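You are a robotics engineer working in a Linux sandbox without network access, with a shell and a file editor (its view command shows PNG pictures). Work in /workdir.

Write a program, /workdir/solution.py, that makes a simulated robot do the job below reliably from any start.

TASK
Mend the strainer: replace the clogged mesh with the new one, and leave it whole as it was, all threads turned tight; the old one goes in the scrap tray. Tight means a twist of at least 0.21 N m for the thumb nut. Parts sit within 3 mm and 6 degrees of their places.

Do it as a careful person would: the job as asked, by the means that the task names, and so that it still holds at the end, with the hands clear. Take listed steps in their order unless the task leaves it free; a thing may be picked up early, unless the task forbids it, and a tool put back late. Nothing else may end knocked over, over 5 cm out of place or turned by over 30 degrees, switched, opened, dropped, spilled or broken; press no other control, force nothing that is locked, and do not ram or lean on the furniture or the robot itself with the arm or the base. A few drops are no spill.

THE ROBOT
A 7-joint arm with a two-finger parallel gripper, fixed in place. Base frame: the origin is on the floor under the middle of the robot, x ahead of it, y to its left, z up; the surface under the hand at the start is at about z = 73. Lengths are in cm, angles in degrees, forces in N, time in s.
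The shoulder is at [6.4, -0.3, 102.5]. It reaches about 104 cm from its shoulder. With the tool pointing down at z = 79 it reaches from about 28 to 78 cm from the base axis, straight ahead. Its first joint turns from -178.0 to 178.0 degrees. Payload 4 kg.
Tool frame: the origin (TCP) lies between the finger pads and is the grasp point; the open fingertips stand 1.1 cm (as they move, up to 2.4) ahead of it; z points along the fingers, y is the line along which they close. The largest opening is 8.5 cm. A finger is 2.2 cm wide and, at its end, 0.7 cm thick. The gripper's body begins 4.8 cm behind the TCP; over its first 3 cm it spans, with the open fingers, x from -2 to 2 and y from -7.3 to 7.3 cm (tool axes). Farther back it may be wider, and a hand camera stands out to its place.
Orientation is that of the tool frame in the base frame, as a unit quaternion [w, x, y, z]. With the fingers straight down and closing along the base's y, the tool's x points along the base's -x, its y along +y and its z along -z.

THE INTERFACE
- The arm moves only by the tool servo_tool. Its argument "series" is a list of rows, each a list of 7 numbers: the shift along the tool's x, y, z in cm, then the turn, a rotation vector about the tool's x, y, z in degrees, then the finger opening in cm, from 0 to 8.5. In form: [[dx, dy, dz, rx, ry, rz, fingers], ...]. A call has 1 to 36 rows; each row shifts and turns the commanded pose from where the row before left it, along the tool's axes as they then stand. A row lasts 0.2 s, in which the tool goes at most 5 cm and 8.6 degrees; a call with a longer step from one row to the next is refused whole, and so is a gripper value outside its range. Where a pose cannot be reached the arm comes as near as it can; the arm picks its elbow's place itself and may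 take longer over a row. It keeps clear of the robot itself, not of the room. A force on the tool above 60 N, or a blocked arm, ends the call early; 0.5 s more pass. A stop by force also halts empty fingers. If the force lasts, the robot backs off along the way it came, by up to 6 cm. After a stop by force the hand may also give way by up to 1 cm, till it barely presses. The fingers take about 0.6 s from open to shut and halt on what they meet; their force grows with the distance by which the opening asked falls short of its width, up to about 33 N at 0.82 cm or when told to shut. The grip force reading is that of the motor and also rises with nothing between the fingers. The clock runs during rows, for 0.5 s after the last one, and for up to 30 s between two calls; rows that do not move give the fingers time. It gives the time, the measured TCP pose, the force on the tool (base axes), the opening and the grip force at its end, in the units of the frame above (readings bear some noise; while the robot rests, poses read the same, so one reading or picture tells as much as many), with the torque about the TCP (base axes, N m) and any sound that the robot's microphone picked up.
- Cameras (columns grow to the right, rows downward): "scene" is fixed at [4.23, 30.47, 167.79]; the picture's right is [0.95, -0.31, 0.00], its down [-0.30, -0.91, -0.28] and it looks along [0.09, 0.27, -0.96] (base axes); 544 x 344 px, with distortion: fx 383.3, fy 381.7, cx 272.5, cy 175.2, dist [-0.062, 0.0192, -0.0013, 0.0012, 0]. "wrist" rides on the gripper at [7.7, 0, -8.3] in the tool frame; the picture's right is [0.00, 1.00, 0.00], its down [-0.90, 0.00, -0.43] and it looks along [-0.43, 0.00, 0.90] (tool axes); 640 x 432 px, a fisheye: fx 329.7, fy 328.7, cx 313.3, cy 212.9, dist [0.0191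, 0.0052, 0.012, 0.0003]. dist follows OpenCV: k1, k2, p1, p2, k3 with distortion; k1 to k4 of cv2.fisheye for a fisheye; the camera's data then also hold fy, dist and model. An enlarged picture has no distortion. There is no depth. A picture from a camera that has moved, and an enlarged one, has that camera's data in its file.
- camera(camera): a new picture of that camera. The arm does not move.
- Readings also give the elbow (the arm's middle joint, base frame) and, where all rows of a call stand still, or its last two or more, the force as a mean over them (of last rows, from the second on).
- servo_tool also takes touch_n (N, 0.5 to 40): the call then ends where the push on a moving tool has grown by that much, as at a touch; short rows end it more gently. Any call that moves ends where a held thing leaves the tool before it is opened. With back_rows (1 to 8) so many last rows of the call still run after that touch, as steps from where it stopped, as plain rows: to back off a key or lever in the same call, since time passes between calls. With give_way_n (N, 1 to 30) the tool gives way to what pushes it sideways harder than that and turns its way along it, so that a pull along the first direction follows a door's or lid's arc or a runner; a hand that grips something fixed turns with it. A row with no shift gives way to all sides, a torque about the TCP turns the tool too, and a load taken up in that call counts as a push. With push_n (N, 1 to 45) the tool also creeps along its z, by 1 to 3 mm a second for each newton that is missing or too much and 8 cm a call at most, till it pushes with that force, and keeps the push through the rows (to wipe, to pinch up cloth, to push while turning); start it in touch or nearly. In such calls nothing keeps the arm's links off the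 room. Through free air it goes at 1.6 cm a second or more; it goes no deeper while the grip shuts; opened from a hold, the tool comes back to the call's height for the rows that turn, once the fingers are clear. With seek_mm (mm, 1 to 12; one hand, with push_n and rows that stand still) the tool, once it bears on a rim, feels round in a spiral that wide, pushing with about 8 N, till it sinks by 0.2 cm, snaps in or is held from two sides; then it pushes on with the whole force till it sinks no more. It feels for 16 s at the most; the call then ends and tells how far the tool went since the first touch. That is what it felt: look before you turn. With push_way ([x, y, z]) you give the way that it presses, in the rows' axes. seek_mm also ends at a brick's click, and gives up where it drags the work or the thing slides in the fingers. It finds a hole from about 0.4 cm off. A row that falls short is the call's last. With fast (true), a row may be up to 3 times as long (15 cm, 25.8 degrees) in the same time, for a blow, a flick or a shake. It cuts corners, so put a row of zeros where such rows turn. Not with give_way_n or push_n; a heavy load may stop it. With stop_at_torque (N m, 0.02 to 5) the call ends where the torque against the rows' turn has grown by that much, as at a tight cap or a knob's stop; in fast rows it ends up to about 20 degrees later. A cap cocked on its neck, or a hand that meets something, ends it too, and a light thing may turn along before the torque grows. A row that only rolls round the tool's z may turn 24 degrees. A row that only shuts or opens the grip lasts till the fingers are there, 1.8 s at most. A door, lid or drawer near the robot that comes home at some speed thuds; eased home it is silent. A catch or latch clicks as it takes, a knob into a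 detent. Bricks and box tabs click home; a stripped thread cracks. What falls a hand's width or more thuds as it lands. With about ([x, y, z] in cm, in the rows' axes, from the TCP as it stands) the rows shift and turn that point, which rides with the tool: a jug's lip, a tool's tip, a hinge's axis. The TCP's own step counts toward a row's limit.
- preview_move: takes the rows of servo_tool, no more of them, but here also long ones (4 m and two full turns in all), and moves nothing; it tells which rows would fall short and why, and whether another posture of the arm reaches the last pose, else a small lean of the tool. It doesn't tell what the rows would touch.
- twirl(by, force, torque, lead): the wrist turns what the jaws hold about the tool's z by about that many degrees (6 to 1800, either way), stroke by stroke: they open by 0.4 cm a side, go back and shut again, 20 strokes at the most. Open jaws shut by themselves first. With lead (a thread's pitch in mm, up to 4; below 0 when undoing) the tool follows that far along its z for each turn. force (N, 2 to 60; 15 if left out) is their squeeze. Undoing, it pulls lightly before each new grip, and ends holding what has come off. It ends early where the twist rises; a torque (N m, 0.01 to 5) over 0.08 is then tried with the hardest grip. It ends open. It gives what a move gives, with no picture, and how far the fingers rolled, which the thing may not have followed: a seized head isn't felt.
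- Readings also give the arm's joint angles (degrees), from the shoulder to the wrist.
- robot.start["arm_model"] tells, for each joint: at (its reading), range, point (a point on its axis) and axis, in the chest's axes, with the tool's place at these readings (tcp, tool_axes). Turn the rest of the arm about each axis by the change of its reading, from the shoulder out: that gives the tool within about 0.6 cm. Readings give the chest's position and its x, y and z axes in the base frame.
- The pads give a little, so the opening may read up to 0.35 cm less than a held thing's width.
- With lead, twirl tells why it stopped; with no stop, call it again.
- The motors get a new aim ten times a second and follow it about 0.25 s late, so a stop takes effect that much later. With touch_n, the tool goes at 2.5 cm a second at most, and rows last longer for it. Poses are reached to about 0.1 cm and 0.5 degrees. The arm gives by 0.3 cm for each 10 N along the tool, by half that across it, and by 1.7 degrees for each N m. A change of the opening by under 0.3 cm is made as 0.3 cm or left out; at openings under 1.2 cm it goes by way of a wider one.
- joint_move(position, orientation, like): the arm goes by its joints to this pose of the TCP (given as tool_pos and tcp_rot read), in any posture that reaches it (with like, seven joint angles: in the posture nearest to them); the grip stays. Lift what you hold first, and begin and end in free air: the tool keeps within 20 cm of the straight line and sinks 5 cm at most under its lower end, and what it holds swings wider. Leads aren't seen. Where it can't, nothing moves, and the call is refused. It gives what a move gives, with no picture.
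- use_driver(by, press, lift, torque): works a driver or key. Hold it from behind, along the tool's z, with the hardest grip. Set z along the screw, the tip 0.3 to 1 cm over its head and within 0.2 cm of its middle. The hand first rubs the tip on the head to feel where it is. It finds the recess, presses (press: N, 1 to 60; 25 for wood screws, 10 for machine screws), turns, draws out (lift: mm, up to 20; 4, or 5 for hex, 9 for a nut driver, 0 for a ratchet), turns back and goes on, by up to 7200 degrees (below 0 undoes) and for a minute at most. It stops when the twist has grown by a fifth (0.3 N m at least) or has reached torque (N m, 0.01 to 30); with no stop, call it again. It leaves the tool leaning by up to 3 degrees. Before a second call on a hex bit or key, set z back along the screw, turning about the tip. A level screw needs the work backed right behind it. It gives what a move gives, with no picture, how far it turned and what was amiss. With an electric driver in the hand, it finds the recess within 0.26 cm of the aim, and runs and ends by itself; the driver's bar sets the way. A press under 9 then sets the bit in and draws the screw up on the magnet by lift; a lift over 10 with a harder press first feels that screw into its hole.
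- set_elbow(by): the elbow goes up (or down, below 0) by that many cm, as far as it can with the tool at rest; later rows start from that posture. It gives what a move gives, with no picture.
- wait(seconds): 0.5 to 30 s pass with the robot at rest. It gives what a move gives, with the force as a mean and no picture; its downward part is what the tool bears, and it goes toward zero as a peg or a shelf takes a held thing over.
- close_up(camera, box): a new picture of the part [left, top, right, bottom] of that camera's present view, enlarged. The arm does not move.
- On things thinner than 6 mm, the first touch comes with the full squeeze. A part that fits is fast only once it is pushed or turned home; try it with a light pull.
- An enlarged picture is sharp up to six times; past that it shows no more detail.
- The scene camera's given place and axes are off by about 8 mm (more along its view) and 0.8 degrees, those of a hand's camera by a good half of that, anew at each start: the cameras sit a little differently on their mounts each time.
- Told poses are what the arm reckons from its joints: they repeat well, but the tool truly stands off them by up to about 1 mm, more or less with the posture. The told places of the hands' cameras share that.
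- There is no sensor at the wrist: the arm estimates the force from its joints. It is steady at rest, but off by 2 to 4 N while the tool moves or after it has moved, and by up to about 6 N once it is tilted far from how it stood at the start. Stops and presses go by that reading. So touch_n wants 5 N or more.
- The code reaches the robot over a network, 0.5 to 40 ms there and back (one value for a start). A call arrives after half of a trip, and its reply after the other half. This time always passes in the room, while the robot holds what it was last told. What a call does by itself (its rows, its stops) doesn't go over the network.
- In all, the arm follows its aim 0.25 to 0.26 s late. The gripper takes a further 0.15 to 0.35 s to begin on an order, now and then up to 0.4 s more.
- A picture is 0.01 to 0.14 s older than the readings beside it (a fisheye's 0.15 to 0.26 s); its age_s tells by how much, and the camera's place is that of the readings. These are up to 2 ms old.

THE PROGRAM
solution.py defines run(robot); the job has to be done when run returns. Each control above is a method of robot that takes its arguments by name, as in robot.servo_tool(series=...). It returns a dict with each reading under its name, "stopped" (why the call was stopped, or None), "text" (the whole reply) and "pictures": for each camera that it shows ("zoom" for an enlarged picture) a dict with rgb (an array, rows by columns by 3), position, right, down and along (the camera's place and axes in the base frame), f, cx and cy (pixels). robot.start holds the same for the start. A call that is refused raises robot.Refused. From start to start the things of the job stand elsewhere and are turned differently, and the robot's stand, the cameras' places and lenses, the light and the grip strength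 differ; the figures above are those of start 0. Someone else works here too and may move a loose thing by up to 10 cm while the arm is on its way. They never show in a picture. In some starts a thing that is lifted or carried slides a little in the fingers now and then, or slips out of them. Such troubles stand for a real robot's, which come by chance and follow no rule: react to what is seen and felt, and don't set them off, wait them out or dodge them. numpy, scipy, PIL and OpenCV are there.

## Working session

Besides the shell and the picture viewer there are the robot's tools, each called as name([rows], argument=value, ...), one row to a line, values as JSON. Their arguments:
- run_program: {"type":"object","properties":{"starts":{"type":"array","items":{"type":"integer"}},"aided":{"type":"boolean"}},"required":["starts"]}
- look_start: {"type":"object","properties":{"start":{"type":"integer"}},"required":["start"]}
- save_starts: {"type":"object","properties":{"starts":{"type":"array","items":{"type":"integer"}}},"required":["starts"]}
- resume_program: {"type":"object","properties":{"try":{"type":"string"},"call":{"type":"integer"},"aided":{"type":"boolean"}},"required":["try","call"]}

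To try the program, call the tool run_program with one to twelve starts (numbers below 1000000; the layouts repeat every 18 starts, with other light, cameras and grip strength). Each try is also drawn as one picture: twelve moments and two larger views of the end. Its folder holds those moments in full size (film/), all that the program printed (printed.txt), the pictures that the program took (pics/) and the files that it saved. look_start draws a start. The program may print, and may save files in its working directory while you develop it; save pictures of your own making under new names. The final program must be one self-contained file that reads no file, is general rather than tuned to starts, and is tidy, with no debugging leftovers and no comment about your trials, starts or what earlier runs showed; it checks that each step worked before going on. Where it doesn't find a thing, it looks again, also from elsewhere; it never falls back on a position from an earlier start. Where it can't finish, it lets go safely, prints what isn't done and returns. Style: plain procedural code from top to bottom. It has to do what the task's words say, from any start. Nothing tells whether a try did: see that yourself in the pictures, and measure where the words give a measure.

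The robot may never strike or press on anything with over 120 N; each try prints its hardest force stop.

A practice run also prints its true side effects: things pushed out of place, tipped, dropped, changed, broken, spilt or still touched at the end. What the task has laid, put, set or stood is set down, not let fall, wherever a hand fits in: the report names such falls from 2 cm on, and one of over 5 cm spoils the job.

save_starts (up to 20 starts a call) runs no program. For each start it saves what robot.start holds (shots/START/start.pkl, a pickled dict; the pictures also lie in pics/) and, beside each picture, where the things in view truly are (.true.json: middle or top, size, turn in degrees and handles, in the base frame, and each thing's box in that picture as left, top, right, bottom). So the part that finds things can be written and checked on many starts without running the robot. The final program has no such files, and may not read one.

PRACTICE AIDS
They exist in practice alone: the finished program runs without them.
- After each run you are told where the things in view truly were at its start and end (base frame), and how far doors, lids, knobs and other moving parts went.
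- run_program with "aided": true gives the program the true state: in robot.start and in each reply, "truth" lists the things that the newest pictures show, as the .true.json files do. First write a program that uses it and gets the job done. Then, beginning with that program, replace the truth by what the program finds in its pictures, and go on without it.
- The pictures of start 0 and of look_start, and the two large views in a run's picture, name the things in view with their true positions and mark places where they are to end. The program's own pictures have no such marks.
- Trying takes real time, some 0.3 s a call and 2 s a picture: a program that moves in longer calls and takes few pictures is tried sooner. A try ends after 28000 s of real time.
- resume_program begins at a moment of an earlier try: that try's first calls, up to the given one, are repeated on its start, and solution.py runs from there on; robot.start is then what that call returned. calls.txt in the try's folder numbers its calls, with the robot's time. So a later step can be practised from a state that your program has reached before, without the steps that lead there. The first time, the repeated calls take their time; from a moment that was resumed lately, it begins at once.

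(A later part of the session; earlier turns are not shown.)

```bash
cd /workdir; sed -n 330,900p dev/main.py
```

```text
    job.rotation = Rotation.from_quat([x, y, z, w]).as_matrix()
    return reading.get("stopped") or ""


def hand_angles(job):
    """The measured yaw, counted on as the last joint has turned, and the lean."""
    rough = yaw_at(job, job.position, job.reading["joint angles"][6])
    yaw = np.degrees(np.arctan2(-job.rotation[0, 1], job.rotation[1, 1]))
    lean = np.degrees(np.arctan2(job.rotation[2, 0], -job.rotation[2, 2]))
    return np.array([rough + (yaw - rough + 180) % 360 - 180, lean])


def move(job, target, step=4.0, **stops):
    """Moves the TCP straight to a point, turning to the wanted yaw and lean. True if it was stopped.

    The rows start from the measured pose, so each move takes out what the last one left."""
    start, angles, wanted = job.position, hand_angles(job), np.array([job.yaw, job.lean])
    count = int(max(np.linalg.norm(target - start) / step, np.linalg.norm(wanted - angles) / 6.5)) + 1
    rows, rotation = [], job.rotation
    for share in np.arange(1, count + 1) / count:
        turned = orientation(*(angles + share * (wanted - angles)))
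        turn = Rotation.from_matrix(rotation.T @ turned).as_rotvec(degrees=True)
        rows.append([*map(float, rotation.T @ (target - start) / count), *map(float, turn), job.gap])
        rotation = turned
    if not stops:
        rows += [[0, 0, 0, 0, 0, 0, job.gap]] * 2
    for first in range(0, len(rows), 36):
        if note(job, job.robot.servo_tool(series=rows[first:first + 36], **stops)):
            return True
    return False


def travel(job, target):
    """A move through free air, which has to arrive with whatever the hand holds."""
    stopped = move(job, target, step=2.5 if job.held else 4.0)
    check_hold(job)
    if stopped or np.linalg.norm(job.position - target) > 2.0:
        raise Setback("the arm did not get where it should")


def rise(job, height):
    if job.position[2] < height - 0.5:
        travel(job, at_height(job.position, height))


def feel_down(job, target, slack, force=6):
    """Lowers the hand gently. True if it gets to within the slack over the target, or under it."""
    for _ in range(2):
        touched = move(job, target, step=0.12, touch_n=force)
        check_hold(job)
        if not touched or job.position[2] < target[2] + slack:
            return True
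    return False


def set_fingers(job, gap):
    job.gap = float(gap)
    note(job, job.robot.servo_tool(series=[[0, 0, 0, 0, 0, 0, job.gap]] * 2))


def grips(job, name):
    part = PARTS[name]
    narrowest = max(2 * part.radius - 0.45, part.squeeze + 0.15)
    return narrowest < job.reading["finger_gap"] < 2 * part.radius + 0.3


def check_hold(job):
    if job.held and not grips(job, job.held):
        name, job.held = job.held, None
        job.places[name] = at_height(job.position, job.table + PARTS[name].height)
        note(job, job.robot.wait(seconds=2))
        raise Setback(f"the {name} slipped out of the fingers")


def opening_for(name):
    return min(2 * PARTS[name].radius + 2.4, 7.8)


def hand_points(gap):
    """The hand's outline in the tool frame: fingers, links, body and camera."""
    corners = [(1.1, gap / 2 + 0.7, 2.3), (1.1, gap / 2 + 1.5, -0.5), (2, 6, -3), (2, 7.3, -4.8),
               (2, 4, -4.8), (2, 1.3, -4.8), (4, 2.5, -7.8), (5, 5, -17)]
    camera = grid([5.5, 8, 10], [-2.5, 0, 2.5], [-6.3])
    signs = grid([-1, 1], [-1, 1], [1])
    return np.concatenate([(np.array(corners)[:, None] * signs).reshape(-1, 3), camera])


# ---------------------------------------------------------------------------- looking

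def wrist_view(job, picture):
    view = corrected(picture, job.camera_error)
    view["table tint"] = job.table_tint
    return view


def enlarge(job, point, size):
    """An enlarged picture of the hand camera, reaching so far around a point."""
    lens = dict(job.lens, position=job.position + job.rotation @ job.lens["position"])
    for key in ("right", "down", "along"):
        lens[key] = job.rotation @ job.lens[key]
    view = corrected(lens, job.camera_error)
    limit = np.array(lens["rgb"].shape[1::-1])
    half = np.clip(size * pixels_per_cm(view, point), 45, limit.min() / 2 - 1)
    middle = np.clip(project(view, point), half, limit - half)
    box = [int(v) for v in (*(middle - half), *(middle + half))]
    return wrist_view(job, job.robot.close_up(camera="wrist", box=box)["pictures"]["zoom"])


def look_closely(job, name, top, span=1.0, rise=0.15):
    """The place of an upright part that is expected near a point, or None."""
    view = enlarge(job, top, PARTS[name].radius + span + 1.5)
    top, support = fit_upright(view, name, top, span, rise)
    return top if support > 0.55 else None


def survey(job, centre):
    """Looks down on the table around a point, and maps what is bare there and what is tray."""
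    rise(job, job.table + 19)
    distance = np.clip(apart(centre, job.shoulder) - 10, 34, 60)
    position = at_height(job.shoulder + distance * outward(job, centre), job.table + 38)
    job.yaw, job.lean, job.gap = yaw_at(job, position, 0), 12.0, 8.5
    rise(job, job.table + 24)
    travel(job, position)
    picture = job.robot.camera(camera="wrist")["pictures"]["wrist"]
    if job.table_tint is None:
        job.table_tint = table_tint(picture | {"rgb": picture["rgb"][:int(picture["cy"])]})
    view = wrist_view(job, picture)
    job.cells = at_height(centre, job.table + 1) + square(45, CELL)
    job.bare, job.yellow = surfaces(view, job.cells)
    return view


def viewpoints(job, centre):
    """A point to survey, and others around it to look again from."""
    out = outward(job, centre)
    side = np.cross(UP, out)
    return [centre + a * out + b * side for a, b in ((0, 0), (-6, 18), (-6, -18), (-16, 0), (8, 0))]


def as_image(cells):
    """The values of a square map's cells, in rows and columns."""
    return cells.reshape(int(np.sqrt(len(cells))), -1)


def depth_within(mask):
    """For each cell of the map, how far it lies inside a region, whose specks don't count."""
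    smooth = cv2.medianBlur(as_image(mask).astype(np.uint8), 3)
    return cv2.distanceTransform(np.pad(smooth, 1), cv2.DIST_L2, 5)[1:-1, 1:-1].ravel() * CELL


def seat(job, name):
    return at_height(job.axis, job.table + PARTS[name].seat)


def find_strainer(job):
    """Finds the cover's blue cap, roughly with the scene camera and then from above."""
    scene = corrected(job.robot.start["pictures"]["scene"], np.zeros(7))
    scene["table tint"] = table_tint(scene)
    height = job.table + PARTS["cover"].seat
    sight = scene["axes"][:, 2]
    middle = scene["eye"] + sight * (height - scene["eye"][2]) / sight[2]
    guesses = [place for place in likely_places(scene, "cover", middle, 45)
               if apart(place, job.shoulder) < ARM_REACH]
    guesses = guesses[:2] + viewpoints(job, middle)

    job.yaw, job.lean = hand_angles(job)
    rise(job, job.table + 39)
    position = at_height(job.shoulder + 45 * outward(job, guesses[0]), job.table + 39)
    job.yaw, job.lean = yaw_at(job, position, 0), 0.0
    x, y, z, w = map(float, Rotation.from_matrix(orientation(job.yaw, 0)).as_quat())
    note(job, job.robot.joint_move(position=position.tolist(), orientation=[w, x, y, z],
                                   like=[float(job.yaw - 180), 20, 0, 75, 0, 85, 0]))
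    for guess in guesses:
        view = survey(job, guess)
        for place in likely_places(view, "cover", guess, 30):
            top = look_closely(job, "cover", place, span=1.0, rise=2.5)
            if top is not None:
                job.axis = top
                return
    raise Setback("the strainer was not found")


def calibrate(job):
    """Finds the stud's axis and the camera's errors by circling the cover, its height by touch."""
    top, sightings = seat(job, "cover"), []
    job.lean = 0.0
    for roll, height in ((0, 13), (-120, 13), (-120, 4), (0, 4), (120, 4), (120, 13)):
        job.yaw = yaw_at(job, top, roll)
        travel(job, top + height * UP - 0.3 * (height - 4) * outward(job, top))
        view = enlarge(job, top, 5)
        seen, support = fit_upright(view, "cover", top, 1.8, 2.0)
        if support > 0.5:
            points, pixels, normals, _ = trace_edges(view, "cover", seen, UP, 0.08)
            rim = apart(points, seen) > 2
            sightings.append((view, (points - seen)[rim], pixels[rim], normals[rim]))
    if len(sightings) < 4:
        raise Setback("the cover was not seen clearly")
    _, top, _ = solve_camera(sightings, top)

    job.yaw, job.gap = yaw_at(job, top, 90), 4.4
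    travel(job, top + 5.5 * UP)
    travel(job, top + 4.5 * UP)
    if not move(job, top + 0.5 * UP, step=0.08, touch_n=7):
        raise Setback("the cover was not felt")
    top[2] = job.position[2] - FINGERTIPS
    move(job, job.position + 0.5 * UP)
    job.camera_error, job.axis, agreement = solve_camera(sightings, top)
    job.table = top[2] - PARTS["cover"].seat
    if agreement < 0.6:
        raise Setback("the views of the cover do not agree")
    job.places = {name: seat(job, name) for name in ("nut", "cover", "retainer", "old mesh")}


def locate(job, name):
    """Surveys the table until a part is seen: where it was last, on the stud, or near by."""
    standing = at_height(job.places.get(name, job.axis), job.table + PARTS[name].height)
    known = [job.places[name]] if name in job.places else []
    if known and name != "new mesh" and np.linalg.norm(known[0] - seat(job, name)) > 0.5:
        known.append(seat(job, name))
    for attempt, centre in enumerate(viewpoints(job, job.axis)):
        view = survey(job, centre)
        span = 14 if known and attempt == 0 else 40
        for place in known + likely_places(view, name, standing, span):
            taken = [other for other, top in job.places.items()
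                     if other != name and apart(top, place) < 2 < apart(top, job.axis)]
            top = None if taken else look_closely(job, name, place, rise=0.5)
            if top is not None:
                job.places[name] = top
                return top
    raise Setback(f"the {name} was not found")


def find_tray(job):
    """The middle of the tray's floor: where its outline holds the most yellow and the least table."""
    for centre in viewpoints(job, job.axis):
        survey(job, centre)
        evidence, fits = as_image(job.yellow * 1.0 - job.bare), []
        for angle in range(0, 180, 6):
            turned = Rotation.from_euler("z", angle, degrees=True).apply(square(9, CELL))
            inside = (np.abs(turned[:, :2]) < TRAY_SIZE / 2).all(1)
            fits.append(cv2.filter2D(evidence, -1, as_image(inside / inside.sum())).ravel())
        fit = np.max(fits, 0)
        if fit.max() > 0.5:
            return at_height(job.cells[fit > fit.max() - 0.02].mean(0), job.table + TRAY_FLOOR)
    raise Setback("the scrap tray was not found")


def free_spot(job, name):
    """A bare spot of the surveyed table, in easy reach and well clear of everything."""
    room = np.minimum(depth_within(job.bare), apart(job.cells, job.axis) - BASE_RADIUS)
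    for other, top in job.places.items():
        if other != name:
            room = np.minimum(room, apart(job.cells, top) - PARTS[other].radius)
    awkward = np.maximum(np.abs(apart(job.cells, job.shoulder) - 50) - 8, 0)
    best = (np.minimum(room, 9) - 0.4 * awkward - 0.08 * apart(job.cells, job.axis)).argmax()
    if room[best] < 4.5:
        raise Setback(f"there is no room to lay the {name} down")
    return at_height(job.cells[best], job.table)


def obstacles(job, name, top):
    """Tops of upright columns around a part's place that the hand has to keep clear of."""
    # What is neither table nor tray is taken to be the higher the wider it is.
    heights = np.clip(2.5 * depth_within(~job.bare & ~job.yellow) - 5, 2.5, 30)
    distance = apart(job.cells, top)
    near = (depth_within(~job.bare) > 0) & (distance > PARTS[name].radius + 1.5) & (distance < 16)
    columns = [np.c_[job.cells[near, :2], job.table + heights[near]][::2],
               at_height(job.axis, job.table + BASE_HEIGHT) + circle(BASE_RADIUS, 32)]
    if apart(job.axis, top) > 2:
        columns.append(at_height(job.axis, job.table + STUD_TOP) + circle(0.4))
    columns += [place + circle(PARTS[other].radius) for other, place in job.places.items()
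                if other != name and apart(place, top) > 2]
    return np.concatenate(columns)


def carry_height(job, name):
    """The height of a part's top at which it passes over the stud."""
    return job.table + STUD_TOP + 1.5 + PARTS[name].height


def choose_turn(job, name, top, leans, goal=None):
    """Sets the yaw and lean that best reach a part's place, and its goal, and clear what is near."""
    part, columns, hand = PARTS[name], obstacles(job, name, top), hand_points(opening_for(name))

    def too_far(place, roll, lean):
        position = at_height(place, carry_height(job, name) + part.grip)
        return overreach(job, position, orientation(yaw_at(job, place, roll), lean))

    def merit(roll, lean):
        points = top + part.grip * UP + hand @ orientation(yaw_at(job, top, roll), lean).T
        gaps = points[:, None] - columns
        gaps[..., 2] = np.maximum(gaps[..., 2], 0)
        clearance = min(np.linalg.norm(gaps, axis=-1).min(), 2.5)
        return clearance - 3 * too_far(top, roll, lean) - 0.02 * abs(lean) - 0.001 * abs(roll)

    at_goal = {lean: 0 if goal is None else min(too_far(goal, roll, lean) for roll in ROLLS)
               for lean in leans}
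    roll, job.lean = max(grid(ROLLS, leans), key=lambda turn: merit(*turn) - 3 * at_goal[turn[1]])
    job.yaw = yaw_at(job, top, roll)


# ---------------------------------------------------------------------------- handling parts

def measure_hold(job):
    """Sees how the held part sits in the fingers, and leans the hand so that it hangs upright."""
    name, frame = job.held, job.rotation
    view = enlarge(job, job.position + frame @ job.hold, 4.5)
    for slide, tilt in ((0.5, 6), (2.0, 30)):
        shifts = np.arange(-slide, slide + 0.01, 0.125)
        poses = grid(shifts, shifts, np.radians(job.lean + np.arange(-tilt, tilt + 1, 6)))
        tops = job.position + (job.hold * [1, 0, 1] + poses[:, [0, 0, 1]] * [1, 0, 1]) @ frame.T
        axes = np.c_[np.sin(poses[:, 2]), 0 * poses[:, 2], -np.cos(poses[:, 2])] @ frame.T
        top, axis, support = fit_part(view, name, tops, axes, 0.125, frame,
                                      np.array([0.5, 0.1, 0.5, 0.01, 8, 0]))
        if support > 0.55:
            job.hold, axis = frame.T @ (top - job.position), frame.T @ axis
            upright = np.degrees(np.arctan2(axis[0], -axis[2]))
            if abs(upright - job.lean) > 2:
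                job.lean = upright
            return


def tcp_for(job, top):
    """Where the TCP is when the held part's top is at a point."""
    return top - orientation(job.yaw, job.lean) @ job.hold


def take_hold(job, name, top):
    """Shuts the fingers on a part, and notes how it sits in them."""
    set_fingers(job, PARTS[name].squeeze)
    if not grips(job, name):
        set_fingers(job, opening_for(name))
        raise Setback(f"the fingers did not close on the {name}")
    job.held, job.hold = name, job.rotation.T @ (top - job.position) * [1, 0, 1]


def pick_up(job, name, top, goal):
    """Grips a part seen at a place, in a way that also reaches its goal, and lifts it."""
    part = PARTS[name]
    choose_turn(job, name, top, [0.0] if name == "nut" else [0.0, 12.0, 24.0, 36.0, -15.0], goal)
    job.gap = opening_for(name)
    travel(job, at_height(top, job.table + 20))
    travel(job, top + HOVER * UP)
    top = look_closely(job, name, top, span=1.2, rise=0.5)
    if top is None:
        raise Setback(f"the {name} is no longer where it was seen")
    job.places[name] = top
    travel(job, top + (HOVER - 0.8) * UP)
    if not feel_down(job, top + part.grip * UP, 0.25, force=7):
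        raise Setback(f"something is in the way of gripping the {name}")
    take_hold(job, name, top)
    lift(job)


def lift(job):
    """Draws the held part straight up until it is clear of the stud's top."""
    height = carry_height(job, job.held) + PARTS[job.held].grip
    stopped = move(job, at_height(job.position, height), step=1.0)
    check_hold(job)
    if stopped:
        raise Setback(f"the {job.held} could not be lifted")


def carry_over(job, top):
    """Brings the held part over a place, and sees how it then sits."""
    name = job.held
    choose_turn(job, name, top, [job.lean])
    travel(job, tcp_for(job, at_height(top, carry_height(job, name))))
    measure_hold(job)


def release(job, top):
    name, job.held = job.held, None
    job.places[name] = top
    set_fingers(job, opening_for(name))
    travel(job, at_height(job.position, top[2] + HOVER + 1))


def set_down(job, foot):
    """Stands the held part on a point of the table or the tray."""
    name = job.held
    top = foot + PARTS[name].height * UP
    carry_over(job, top)
    travel(job, tcp_for(job, top + 4 * UP))
    measure_hold(job)
    if not feel_down(job, tcp_for(job, top - 0.8 * UP), 1.3):
        lift(job)
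        raise Setback(f"something is in the way of setting the {name} down")
    release(job, top)
    if look_closely(job, name, top, rise=0.5) is None:
        raise Setback(f"the {name} does not stand where it was put")


def lower_onto_stud(job, top, slack):
    """Threads the held part over the stud, down to a place. True if it gets there."""
    name = job.held
    entry = job.table + STUD_TOP + PARTS[name].height
    travel(job, tcp_for(job, at_height(top, entry + 0.9)))
    travel(job, tcp_for(job, at_height(top, entry + 0.5)))
    if name == "cover":
        for height in (top[2] + 5, top[2] + 3, top[2] + 2.2):
            if move(job, tcp_for(job, at_height(top, height)), step=0.4, touch_n=9):
                break
        check_hold(job)
        measure_hold(job)
    goal = tcp_for(job, top - 0.5 * UP)
    if feel_down(job, goal, 0.5 + slack, force=7):
        return True
    for _ in range(2):
        down = (job.rotation.T @ -UP).tolist()
        note(job, job.robot.servo_tool(series=[[0, 0, 0, 0, 0, 0, job.gap]] * 2,
                                       push_n=10, seek_mm=5, push_way=down))
        check_hold(job)
        measure_hold(job)
        height = tcp_for(job, top)[2]
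        if job.position[2] < height + slack or feel_down(
                job, at_height(job.position, height - 0.5), 0.5 + slack, force=7):
            return True
    return False


def keep_trying(job, step, *arguments):
    """Does a step, and begins it anew after a setback."""
    for attempts_left in reversed(range(8)):
        try:
            return step(job, *arguments)
        except Setback:
            if not attempts_left:
                raise


# ---------------------------------------------------------------------------- the steps

def pull_test(job):
    """Pulls lightly on the gripped nut. True if it comes along, false if its thread holds it."""
    height = job.position[2]
    move(job, job.position + 0.4 * UP, step=0.1)
    if job.position[2] > height + 0.25:
        return True
    move(job, job.position - 0.4 * UP, step=0.1)
    return False


def straddle_nut(job, height):
    """Centres the open fingers on the nut, with the TCP at a height."""
    job.yaw, job.lean = yaw_at(job, job.axis, 0), 0.0
    set_fingers(job, 4.6)
    for _ in range(2):
        travel(job, at_height(job.axis, height))


def unscrew_nut(job, top):
    """Turns the nut off its thread, and lifts it."""
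    nut = PARTS["nut"]
    job.yaw, job.lean = yaw_at(job, job.axis, 0), 0.0
    travel(job, seat(job, "nut") + (HOVER + 1) * UP)
    lowest = seat(job, "nut")[2] + nut.grip
    height = np.clip(top[2] + nut.grip - 0.3, lowest, lowest + 0.8)
    for _ in range(6):
        straddle_nut(job, height)
        stopped = note(job, job.robot.twirl(by=-800, force=25, lead=-10 * PITCH))
        job.yaw = hand_angles(job)[0]
        if "come off" in stopped:
            job.held, job.hold, job.gap = "nut", nut.grip * UP, nut.squeeze
            return lift(job)
        height = min(job.position[2], lowest + 0.8)
        straddle_nut(job, height)
        take_hold(job, "nut", job.position - nut.grip * UP)
        if pull_test(job):
            return lift(job)
        job.held = None
    raise Setback("the nut does not come off")


def lay_aside(job, name):
    if job.held != name:
        top = locate(job, name)
        if name == "nut" and apart(top, job.axis) < 1:
            unscrew_nut(job, top)
        else:
            pick_up(job, name, top, None)
    set_down(job, free_spot(job, name))


def discard(job, name):
    tray = find_tray(job)
    if job.held != name:
        pick_up(job, name, locate(job, name), tray)
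    set_down(job, tray)
    if apart(find_tray(job), job.places[name]) > 3:
        raise Setback(f"the {name} is not in the tray")


def refit(job, name):
    top = seat(job, name)
    if job.held != name:
        pick_up(job, name, locate(job, name), top)
    carry_over(job, top)
    if not lower_onto_stud(job, top, 0.3):
        lift(job)
        raise Setback(f"the {name} does not go onto its seat")
    release(job, top)
    seen = look_closely(job, name, top, span=0.6, rise=1.0)
    if seen is None or np.linalg.norm(seen - top) > 0.45:
        raise Setback(f"the {name} does not sit on its seat")


def start_nut(job):
    """Sets the nut on the stud and turns it, without letting go, until the thread holds it."""
    top = seat(job, "nut") + 0.8 * UP
    if job.held != "nut":
        pick_up(job, "nut", locate(job, "nut"), top)
    carry_over(job, top)
    for shift in np.concatenate([np.zeros((2, 3)), circle(0.15, 4), circle(0.28, 6)]):
        job.yaw = yaw_at(job, top, 140)
        travel(job, tcp_for(job, top + shift + 1.2 * UP))
        measure_hold(job)
        travel(job, tcp_for(job, top + shift + 0.8 * UP))
        travel(job, tcp_for(job, top + shift + 0.45 * UP))
        feel_down(job, tcp_for(job, top + shift - 0.5 * UP), 0.8)
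        job.yaw -= 280
        move(job, job.position - (0.1 + PITCH * 280 / 360) * UP)
        check_hold(job)
        if not pull_test(job):
            job.held, job.places["nut"] = None, top
            return
        travel(job, job.position + 0.8 * UP)
    raise Setback("the nut does not take on its thread")


def tighten_nut(job):
    """Runs the nut down, then tries its twist slowly and sees that it sits on the cover."""
    top, grip = seat(job, "nut"), PARTS["nut"].grip
    height = min(job.position[2], top[2] + grip + 0.8)
    for _ in range(6):
        straddle_nut(job, height)
        stopped = note(job, job.robot.twirl(by=1800, force=20, lead=10 * PITCH, torque=TIGHT))
        height = max(job.position[2], top[2] + grip)
        if "torque" in stopped:
            break
    straddle_nut(job, height)
    take_hold(job, "nut", top)
    job.held = None
    rows = [[0, 0, 0, 0, 0, 0.6, job.gap]] * 36
    stopped = note(job, job.robot.servo_tool(series=rows, stop_at_torque=TIGHT))
    set_fingers(job, 5.0)
    if "torque" not in stopped and "twist" not in stopped:
        raise Setback("the nut is not tight")
    travel(job, top + HOVER * UP)
    seen = look_closely(job, "nut", top, span=0.6, rise=1.0)
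    if seen is None or seen[2] > top[2] + 0.35:
        raise Setback("the nut is not down on the cover")


def withdraw(job):
    """Sets down whatever is still held, and takes the hand clear."""
    try:
        if job.held:
            lift(job)
            set_down(job, free_spot(job, job.held))
        rise(job, job.table + 25)
    except (Setback, job.robot.Refused) as trouble:
        print(f"The hand could not be cleared: {trouble}.")


def run(robot):
    start = robot.start
    job = SimpleNamespace(robot=robot, table=TABLE_GUESS, axis=None, places={}, held=None, gap=8.5,
                          camera_error=np.zeros(7), table_tint=None)
    note(job, start)
    job.shoulder = np.add(start["chest position"], start["arm_model"]["point"][0]) * [1, 1, 0]
```

```bash
cd /workdir; cat dev/trace.py dev/build.sh dev/ed.py dev/view.py dev/lg.sh dev/lt.sh
```

```text
# ============================================================ development wrapper
import pickle as _pk, time as _time, traceback as _tb
_LOG = open('log.txt', 'w')
_SH = []
_ST = dict(T={}, step='', job=None, sb=[])
_NM = {'nut': 'thumb nut', 'cover': 'strainer cover', 'retainer': 'mesh retainer', 'old mesh': 'clogged mesh', 'new mesh': 'new mesh'}
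np.set_printoptions(precision=2, suppress=True, linewidth=200)
def _log(*a):
    print(*a, file=_LOG); _LOG.flush()
def _brief(r):
    T = {t['name']: t for t in r.get('truth', [])}
    _ST['T'].update(T)
    return ' '.join('%s%s/%s/%s' % (k, T[n].get('centre', T[n].get('top')), T[n]['yaw'], T[n].get('tilt')) for k, n in (('N', 'thumb nut'), ('C', 'strainer cover'), ('R', 'mesh retainer'), ('O', 'clogged mesh'), ('M', 'new mesh'), ('T', 'scrap')) if n in T).replace(', ', ',')
def _ttop(name):
    t = _ST['T'].get(_NM[name])
    return None if not t else np.array([*t['centre'][:2], t['centre'][2] + PARTS[name].height / 2])
class _Proxy:
    def __init__(s, r):
        s._r = r; s.start = r.start; s.Refused = r.Refused; s.n = 0; s.last = ''
    def __getattr__(s, k):
        f = getattr(s._r, k)
        def g(**kw):
            r = f(**kw); s.n += 1
            opts = {a: b for a, b in kw.items() if a not in ('series', 'like', 'orientation', 'camera')}
            if 'series' in kw: opts['n'] = len(kw['series'])
            if k in ('camera', 'close_up'):
                p = dict(list(r['pictures'].values())[0]); j = _ST['job']
                p['rgb'] = cv2.imencode('.jpg', p['rgb'], [cv2.IMWRITE_JPEG_QUALITY, 95])[1]
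                _SH.append(dict(tag='%d %s' % (s.n, _ST['step']), pic=p, truth=r.get('truth'), p=j.position, R=j.rotation, err=j.camera_error, tint=j.table_tint, held=j.held, table=j.table, axis=j.axis, places=dict(j.places)))
                _log('  #%d' % s.n, k, opts)
            else:
                extra = {a: r[a] for a in r if a in ('heard', 'fingers rolled', 'strokes') or a.startswith('out of') or a.startswith('the tool went')}
                _log('  #%d' % s.n, k[:5], opts, 't', r['time_s'], r['tool_pos'], 'F', r['wrist_force'], 'tz', r['torque'][2], 'gap', r['finger_gap'], r['finger_force'], 'q7', r['joint angles'][6], (r['stopped'] or '')[:75], extra or '')
                if 'heard' in r: _ST['sb'].append('heard %s #%d' % (r['heard'], s.n))
            b = _brief(r)
            if b != s.last: _log('        ', b); s.last = b
            return r
        return g
def _wrap(name, after=None, step=False):
    f = globals()[name]
    def g(*a, **kw):
        if step:
            _ST['job'] = a[0]; _ST['step'] = ' '.join([name, *map(str, a[1:])]); _log('=====', _ST['step'])
        t = _time.process_time()
        try: out = f(*a, **kw)
        except Setback as e:
            if step: _log('!!!!! setback', e); _ST['sb'].append('%s #%d' % (e, a[0].robot.n))
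            raise
        if after: _log('   >', name, after(out, *a), 'cpu %.1f' % (_time.process_time() - t))
        return out
    globals()[name] = g
def _err(name, top):
    t = _ttop(name)
    return '' if t is None else 'err %s' % (top - t)
for _n in ('find_strainer', 'calibrate', 'lay_aside', 'discard', 'refit', 'start_nut', 'tighten_nut', 'withdraw'):
    _wrap(_n, step=True)
_wrap('fit_part', lambda o, v, n, *a: '%s top %s axis %s sup %.2f col %.2f %s' % (n, o[0], o[1], o[2], colour_shares(v, n, o[0][None])[0], _err(n, o[0])))
_wrap('solve_camera', lambda o, *a: '%s %s %.2f %s' % (o[0], o[1], o[2], _err('cover', o[1])))
_wrap('likely_places', lambda o, v, n, *a: '%s %s' % (n, [p[:2].round(1).tolist() for p in o]))
_wrap('choose_turn', lambda o, j, n, top, *a: '%s roll %.0f lean %.0f' % (n, j.yaw - yaw_at(j, top, 0), j.lean))
_wrap('measure_hold', lambda o, j: 'hold %s lean %.1f' % (j.hold, j.lean))
_wrap('free_spot', lambda o, *a: o)
_wrap('find_tray', lambda o, *a: o)
_wrap('pull_test', lambda o, *a: o)
_run = run
def run(robot):
    p = _Proxy(robot); _brief(robot.start)
    try: _run(p)
    except Exception: print(_tb.format_exc()[-900:])
    finally:
        _pk.dump(_SH, open('shots.pkl', 'wb'))
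        print('calls', p.n, '; '.join(_ST['sb'])[:900])
#!/bin/sh
cd /workdir && cat dev/main.py dev/trace.py > solution.py && python -m py_compile solution.py && echo built
import re
P='/workdir/dev/main.py'
def sub(old,new,path=P):
    s=open(path).read();assert s.count(old)==1,(s.count(old),old)
    open(path,'w').write(s.replace(old,new))
def func(name,new,path=P):
    s=open(path).read()
    m=re.search(r'^def %s\(.*?(?=^\S|\Z)'%name+'',s[s.index('def %s('%name):],re.S|re.M) if 0 else None
    a=s.index('\ndef %s('%name)+1
    m=re.search(r'\n\n\n(?=\S)',s[a:]);b=a+m.end() if m else len(s)
    new=new.strip('\n')
    open(path,'w').write(s[:a]+(new+('\n\n\n' if m else '\n') if new else '')+s[b:])
import sys,pickle,cv2,numpy as np,re
sys.path.insert(0,'dev')
from sheet import sheet
def load(d):
    S=pickle.load(open(d+'/shots.pkl','rb'))
    for s in S:
        s['pic']['rgb']=cv2.imdecode(s['pic']['rgb'],1);s['pic']['table tint']=s['tint']
    return S
if __name__=='__main__':
    items=[]
    for d in sys.argv[4:]:
        for s in load(d):
            if re.search(sys.argv[1],s['tag']+'_'+s['pic'].get('model','zoom')): items.append((d.split('start')[-1]+' '+s['tag'],s['pic']['rgb']))
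    sheet(items,'dev/m.png',int(sys.argv[2]),int(sys.argv[3]));print(len(items))
#!/bin/sh
# usage: lg.sh run from to
grep -v '^         [A-Z]\[' /workdir/runs/$1/log.txt | awk -v a="#$2" -v b="#$3" '$1==a{p=1} $1==b{p=0} p' | grep -v close_up | sed -e 's/ cpu [0-9.]*//' -e 's/stopped in row \([0-9]*\): the force on the tool.*/TOUCH \1/' | cut -c1-190
#!/bin/sh
# like lg.sh, with the truth lines
awk -v a="#$2" -v b="#$3" '$1==a{p=1} $1==b{p=0} p' /workdir/runs/$1/log.txt | grep -v close_up | sed -e 's/ cpu [0-9.]*//' -e 's/stopped in row \([0-9]*\): the force on the tool.*/TOUCH \1/' -e 's/ T\[.*//' | cut -c1-220
```

```bash
cd /workdir; sed -n 900,960p dev/main.py; wc -l dev/main.py; tail -25 dev/main.py; for r in runs/012_*; do echo $r; cat $r/printed.txt | head -5; done
```

```text
    job.shoulder = np.add(start["chest position"], start["arm_model"]["point"][0]) * [1, 1, 0]
    job.shoulder[2] = start["chest position"][2] + start["arm_model"]["point"][1][2]
    picture = start["pictures"]["wrist"]
    job.lens = dict(picture, position=job.rotation.T @ (picture["position"] - job.position))
    for key in ("right", "down", "along"):
        job.lens[key] = job.rotation.T @ picture[key]

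    steps = [
        ("find the strainer", find_strainer),
        ("measure the strainer", calibrate),
        ("take off the nut", lay_aside, "nut"),
        ("take off the cover", lay_aside, "cover"),
        ("take off the retainer", lay_aside, "retainer"),
        ("put the clogged mesh in the tray", discard, "old mesh"),
        ("fit the new mesh", refit, "new mesh"),
        ("refit the retainer", refit, "retainer"),
        ("refit the cover", refit, "cover"),
        ("start the nut on its thread", start_nut),
        ("tighten the nut", tighten_nut),
    ]
    try:
        while steps:
            keep_trying(job, *steps[0][1:])
            steps.pop(0)
        print("The strainer is mended.")
    except (Setback, robot.Refused) as trouble:
        print(f"Stopped: {trouble}. Not done: {', '.join(step[0] for step in steps)}.")
    withdraw(job)
927 dev/main.py
    job.lens = dict(picture, position=job.rotation.T @ (picture["position"] - job.position))
    for key in ("right", "down", "along"):
        job.lens[key] = job.rotation.T @ picture[key]

    steps = [
        ("find the strainer", find_strainer),
        ("measure the strainer", calibrate),
        ("take off the nut", lay_aside, "nut"),
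        ("take off the cover", lay_aside, "cover"),
        ("take off the retainer", lay_aside, "retainer"),
        ("put the clogged mesh in the tray", discard, "old mesh"),
        ("fit the new mesh", refit, "new mesh"),
        ("refit the retainer", refit, "retainer"),
        ("refit the cover", refit, "cover"),
        ("start the nut on its thread", start_nut),
        ("tighten the nut", tighten_nut),
    ]
    try:
        while steps:
            keep_trying(job, *steps[0][1:])
            steps.pop(0)
        print("The strainer is mended.")
    except (Setback, robot.Refused) as trouble:
        print(f"Stopped: {trouble}. Not done: {', '.join(step[0] for step in steps)}.")
    withdraw(job)
runs/012_start1
The strainer is mended.
calls 240 
runs/012_start10
The strainer is mended.
calls 236 
runs/012_start11
The strainer is mended.
calls 265 the retainer is no longer where it was seen #162; the nut is not tight #252
runs/012_start13
The strainer is mended.
calls 242 
runs/012_start14
The strainer is mended.
calls 243 
runs/012_start16
Stopped: the nut was not found. Not done: take off the nut, take off the cover, take off the retainer, put the clogged mesh in the tray, fit the new mesh, refit the retainer, refit the cover, start the nut on its thread, tighten the nut.
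calls 341 heard thud #58; the nut slipped out of the fingers #59; the nut was not found #101; the nut was not found #141; the nut was not found #181; the nut was not found #221; the nut was not found #261; the nut was not found #301; the nut was not found #341
runs/012_start17
The strainer is mended.
calls 243 
runs/012_start4
Stopped: the cover was not found. Not done: take off the cover, take off the retainer, put the clogged mesh in the tray, fit the new mesh, refit the retainer, refit the cover, start the nut on its thread, tighten the nut.
calls 242 heard thud #79; the cover slipped out of the fingers #80; the cover was not found #102; the cover was not found #125; the cover was not found #150; the cover was not found #173; the cover was not found #195; the cover was not found #219; the cover was not found #242
runs/012_start5
The strainer is mended.
calls 251 the nut is not tight #238
runs/012_start6
The strainer is mended.
calls 241 
runs/012_start8
The strainer is mended.
calls 273 the old mesh slipped out of the fingers #122; the nut slipped out of the fingers #227
runs/012_start9
The strainer is mended.
calls 269 the cover does not stand where it was put #90
```

```bash
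cd /workdir; dev/lt.sh 012_start5 228 260; echo; dev/lt.sh 012_start11 242 275
```

```text
  #228 twirl {'by': 1800, 'force': 20, 'lead': 1.25, 'torque': 0.35} t 732.6 [62.09, -7.0, 87.91] F [1.4, -1.5, 0.3] tz 0.02 gap 4.71 0.0 q7 -165.0  {'fingers rolled': 910.0, 'strokes': 6}
         N[62.1,-7.0,86.2]/142.0/0 C[62.1,-6.9,80.7]/-90.0/0 O[63.7,-30.7,76.5]/-111.0/0 M[62.2,-6.9,79.9]/69.0/0
  #229 servo {'n': 2} t 733.5 [62.09, -7.0, 87.9] F [1.4, -1.5, 0.3] tz 0.02 gap 4.71 0.1 q7 -165.0  
  #230 servo {'n': 32} t 740.4 [62.13, -6.93, 87.83] F [1.9, -1.8, 0.0] tz 0.12 gap 4.71 0.1 q7 0.5  
  #231 servo {'n': 3} t 741.5 [62.1, -7.07, 88.08] F [0.6, -2.9, -0.9] tz -0.04 gap 4.71 0.0 q7 0.7  
  #232 twirl {'by': 1800, 'force': 20, 'lead': 1.25, 'torque': 0.35} t 756.0 [62.12, -6.95, 88.07] F [1.2, -0.1, 2.0] tz 0.01 gap 4.85 0.0 q7 -73.3 the twist at the wrist rose to the torque asked for {'fingers rolled': 7
         N[62.1,-7.0,86.1]/72.0/0 C[62.1,-6.9,80.7]/-90.0/0 O[63.7,-30.7,76.5]/-111.0/0 M[62.2,-6.9,79.9]/69.0/0
  #233 servo {'n': 2} t 756.9 [62.12, -6.95, 88.07] F [1.1, -0.1, 2.0] tz 0.01 gap 4.52 0.1 q7 -73.3  
  #234 servo {'n': 16} t 760.6 [62.11, -6.96, 88.04] F [2.2, -0.3, 0.0] tz -0.1 gap 4.52 0.0 q7 0.5  
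  #235 servo {'n': 3} t 761.7 [62.12, -6.96, 88.04] F [2.2, -0.3, 0.0] tz -0.09 gap 4.52 0.0 q7 0.5  
  #236 servo {'n': 2} t 763.2 [62.11, -7.0, 88.05] F [1.9, -0.8, -0.3] tz -0.08 gap 3.12 36.5 q7 0.6  
  #237 servo {'stop_at_torque': 0.35, 'n': 36} t 772.2 [62.1, -7.0, 88.03] F [0.3, -1.8, 1.4] tz -0.01 gap 3.15 36.4 q7 -17.9  
  #238 servo {'n': 2} t 773.5 [62.1, -7.0, 88.03] F [-0.4, -1.9, 0.9] tz 0.01 gap 5.04 0.0 q7 -18.3  
!!!!! setback the nut is not tight
===== tighten_nut
  #239 servo {'n': 2} t 774.6 [62.1, -7.0, 88.03] F [-0.3, -1.9, 0.8] tz 0.01 gap 4.64 0.1 q7 -18.3  
  #240 servo {'n': 6} t 776.3 [62.15, -6.97, 88.12] F [1.0, -1.1, 0.2] tz 0.18 gap 4.64 0.1 q7 1.2  
  #241 servo {'n': 3} t 777.4 [62.08, -6.94, 88.06] F [1.1, -1.4, -0.7] tz 0.06 gap 4.64 0.0 q7 0.3  
  #242 twirl {'by': 1800, 'force': 20, 'lead': 1.25, 'torque': 0.35} t 804.1 [62.15, -7.02, 88.08] F [0.8, -1.9, 2.8] tz 0.07 gap 4.71 0.0 q7 -18.3 the twist at the wrist rose to the torque asked for {'fingers rolled': 2
         N[62.1,-7.0,86.1]/75.0/0 C[62.1,-6.9,80.7]/-90.0/0 O[63.7,-30.7,76.5]/-111.0/0 M[62.2,-6.9,79.9]/69.0/0
  #243 servo {'n': 2} t 805.0 [62.15, -7.02, 88.08] F [0.8, -2.0, 2.8] tz 0.06 gap 4.71 0.0 q7 -18.3  
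  #244 servo {'n': 6} t 806.7 [62.05, -6.98, 88.07] F [2.1, -0.5, 0.9] tz -0.1 gap 4.71 0.0 q7 0.2  
  #245 servo {'n': 3} t 807.9 [62.16, -6.99, 88.07] F [0.7, -1.1, 0.8] tz -0.1 gap 4.71 0.0 q7 0.6  
  #246 servo {'n': 2} t 809.2 [62.16, -7.01, 88.08] F [0.4, -1.9, -0.4] tz -0.19 gap 3.15 37.1 q7 0.9  
  #247 servo {'stop_at_torque': 0.35, 'n': 36} t 810.4 [62.17, -7.01, 88.08] F [0.3, -2.0, -0.9] tz -0.03 gap 3.15 36.9 q7 0.3 stopped in row 3: the torque grew by the amount asked; the commanded pose i 
  #248 servo {'n': 2} t 811.7 [62.17, -7.01, 88.08] F [0.2, -2.1, -0.9] tz -0.15 gap 4.96 0.1 q7 0.4  
  #249 servo {'n': 3} t 812.8 [62.12, -6.99, 90.97] F [0.6, 0.4, 0.4] tz 0.04 gap 4.96 0.0 q7 0.7  
   > fit_part nut top [62.11 -7.   86.99] axis [0. 0. 1.] sup 0.90 col 1.00 err [ 0.01 -0.    0.09]
===== withdraw
  #251 servo {'n': 4} t 814.2 [62.04, -6.97, 97.96] F [1.0, -1.0, 1.3] tz -0.09 gap 4.96 0.1 q7 0.7  

  #242 twirl {'by': 1800, 'force': 20, 'lead': 1.25, 'torque': 0.35} t 770.8 [55.94, 38.92, 88.19] F [1.3, -0.3, 2.5] tz 0.08 gap 4.8 0.0 q7 -157.0  {'fingers rolled': 890.0, 'strokes': 6}
         N[55.9,39.0,86.2]/-159.0/0 C[55.9,39.0,80.7]/-46.0/0 R[56.0,39.0,83.7]/-72.0/0 O[69.3,20.7,76.5]/-65.0/0 M[55.9,39.0,79.9]/80.0/0
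  #243 servo {'n': 2} t 771.8 [55.94, 38.92, 88.19] F [1.3, -0.4, 2.4] tz 0.08 gap 4.52 0.0 q7 -157.0  
  #244 servo {'n': 29} t 778.1 [55.98, 38.91, 88.19] F [1.9, -1.1, 0.4] tz 0.1 gap 4.52 0.1 q7 -3.4  
  #245 servo {'n': 3} t 779.2 [55.98, 38.91, 88.2] F [3.5, -1.4, 1.9] tz 0.12 gap 4.52 0.1 q7 -3.1  
  #246 twirl {'by': 1800, 'force': 20, 'lead': 1.25, 'torque': 0.35} t 795.1 [55.92, 38.93, 88.24] F [1.5, -1.0, 0.5] tz -0.09 gap 4.72 0.0 q7 -48.9 the twist at the wrist rose to the torque asked for {'fingers rolled': 
         N[55.9,39.0,86.1]/93.0/0 C[55.9,39.0,80.7]/-46.0/0 R[56.0,39.0,83.7]/-72.0/0 O[69.3,20.7,76.5]/-65.0/0 M[55.9,39.0,79.9]/80.0/0
  #247 servo {'n': 2} t 796.0 [55.92, 38.93, 88.24] F [1.4, -0.9, 0.5] tz -0.09 gap 4.72 0.0 q7 -48.9  
  #248 servo {'n': 10} t 798.6 [55.99, 38.93, 88.22] F [0.9, -2.8, 2.9] tz 0.01 gap 4.72 0.1 q7 -3.2  
  #249 servo {'n': 3} t 799.7 [55.99, 38.94, 88.23] F [1.0, -2.6, 2.8] tz 0.01 gap 4.72 0.0 q7 -3.2  
  #250 servo {'n': 2} t 801.5 [55.99, 38.94, 88.34] F [1.7, 1.6, 2.6] tz -0.12 gap 3.16 30.4 q7 -3.3  
  #251 servo {'stop_at_torque': 0.35, 'n': 36} t 812.5 [55.93, 38.93, 88.29] F [3.5, -1.8, 1.1] tz 0.17 gap 3.08 29.5 q7 -22.0  
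         N[55.9,39.0,86.1]/92.0/0 C[55.9,39.0,80.7]/-46.0/0 R[56.0,39.0,83.7]/-72.0/0 O[69.3,20.7,76.5]/-65.0/0 M[55.9,39.0,79.9]/80.0/0
  #252 servo {'n': 2} t 814.0 [55.92, 38.93, 88.3] F [3.5, -1.4, 0.8] tz -0.1 gap 5.04 0.0 q7 -22.5  
!!!!! setback the nut is not tight
===== tighten_nut
  #253 servo {'n': 2} t 815.4 [55.92, 38.93, 88.3] F [3.6, -1.2, 0.8] tz -0.09 gap 4.64 0.1 q7 -22.5  
  #254 servo {'n': 6} t 817.1 [56.06, 38.95, 88.27] F [0.8, -2.8, 2.4] tz -0.08 gap 4.64 0.1 q7 -3.4  
  #255 servo {'n': 3} t 818.2 [55.89, 38.84, 88.32] F [1.0, -0.8, 2.3] tz -0.09 gap 4.64 0.1 q7 -3.5  
  #256 twirl {'by': 1800, 'force': 20, 'lead': 1.25, 'torque': 0.35} t 829.8 [55.91, 38.89, 88.26] F [1.1, 0.0, 2.6] tz 0.01 gap 4.8 0.2 q7 -4.0 the twist at the wrist rose to the torque asked for {'fingers rolled': 1.0,
  #257 servo {'n': 2} t 830.8 [55.91, 38.89, 88.26] F [1.1, -0.2, 2.6] tz 0.01 gap 4.52 0.1 q7 -4.0  
  #258 servo {'n': 3} t 831.9 [55.91, 38.89, 88.26] F [2.1, -2.2, 2.4] tz 0.01 gap 4.52 0.0 q7 -3.5  
  #259 servo {'n': 3} t 833.0 [55.98, 38.92, 88.25] F [2.9, -1.5, 1.6] tz 0.03 gap 4.52 0.0 q7 -3.2  
  #260 servo {'n': 2} t 834.6 [55.96, 38.95, 88.27] F [1.5, -1.1, 2.5] tz 0.2 gap 3.16 29.2 q7 -3.1  
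  #261 servo {'stop_at_torque': 0.35, 'n': 36} t 835.7 [55.96, 38.94, 88.27] F [0.1, -1.2, 1.6] tz 0.16 gap 3.16 29.8 q7 -3.4 stopped in row 3: the torque grew by the amount asked; the commanded pose i 
  #262 servo {'n': 2} t 837.0 [55.96, 38.94, 88.27] F [0.6, -1.6, 1.2] tz 0.0 gap 5.0 0.0 q7 -3.4  
  #263 servo {'n': 3} t 838.2 [55.96, 38.92, 90.99] F [2.2, -1.0, 1.6] tz -0.01 gap 5.0 0.0 q7 -3.2  
         N[55.9,39.0,86.1]/92.0/0 C[55.9,39.0,80.7]/-46.0/0 O[69.3,20.7,76.5]/-65.0/0 M[55.9,39.0,79.9]/80.0/0
   > fit_part nut top [55.98 38.95 87.01] axis [0. 0. 1.] sup 0.91 col 1.00 err [ 0.08 -0.05  0.11]
===== withdraw
  #265 servo {'n': 4} t 839.6 [55.98, 38.97, 98.03] F [0.8, -0.2, 2.0] tz 0.04 gap 5.0 0.1 q7 -2.5  
```

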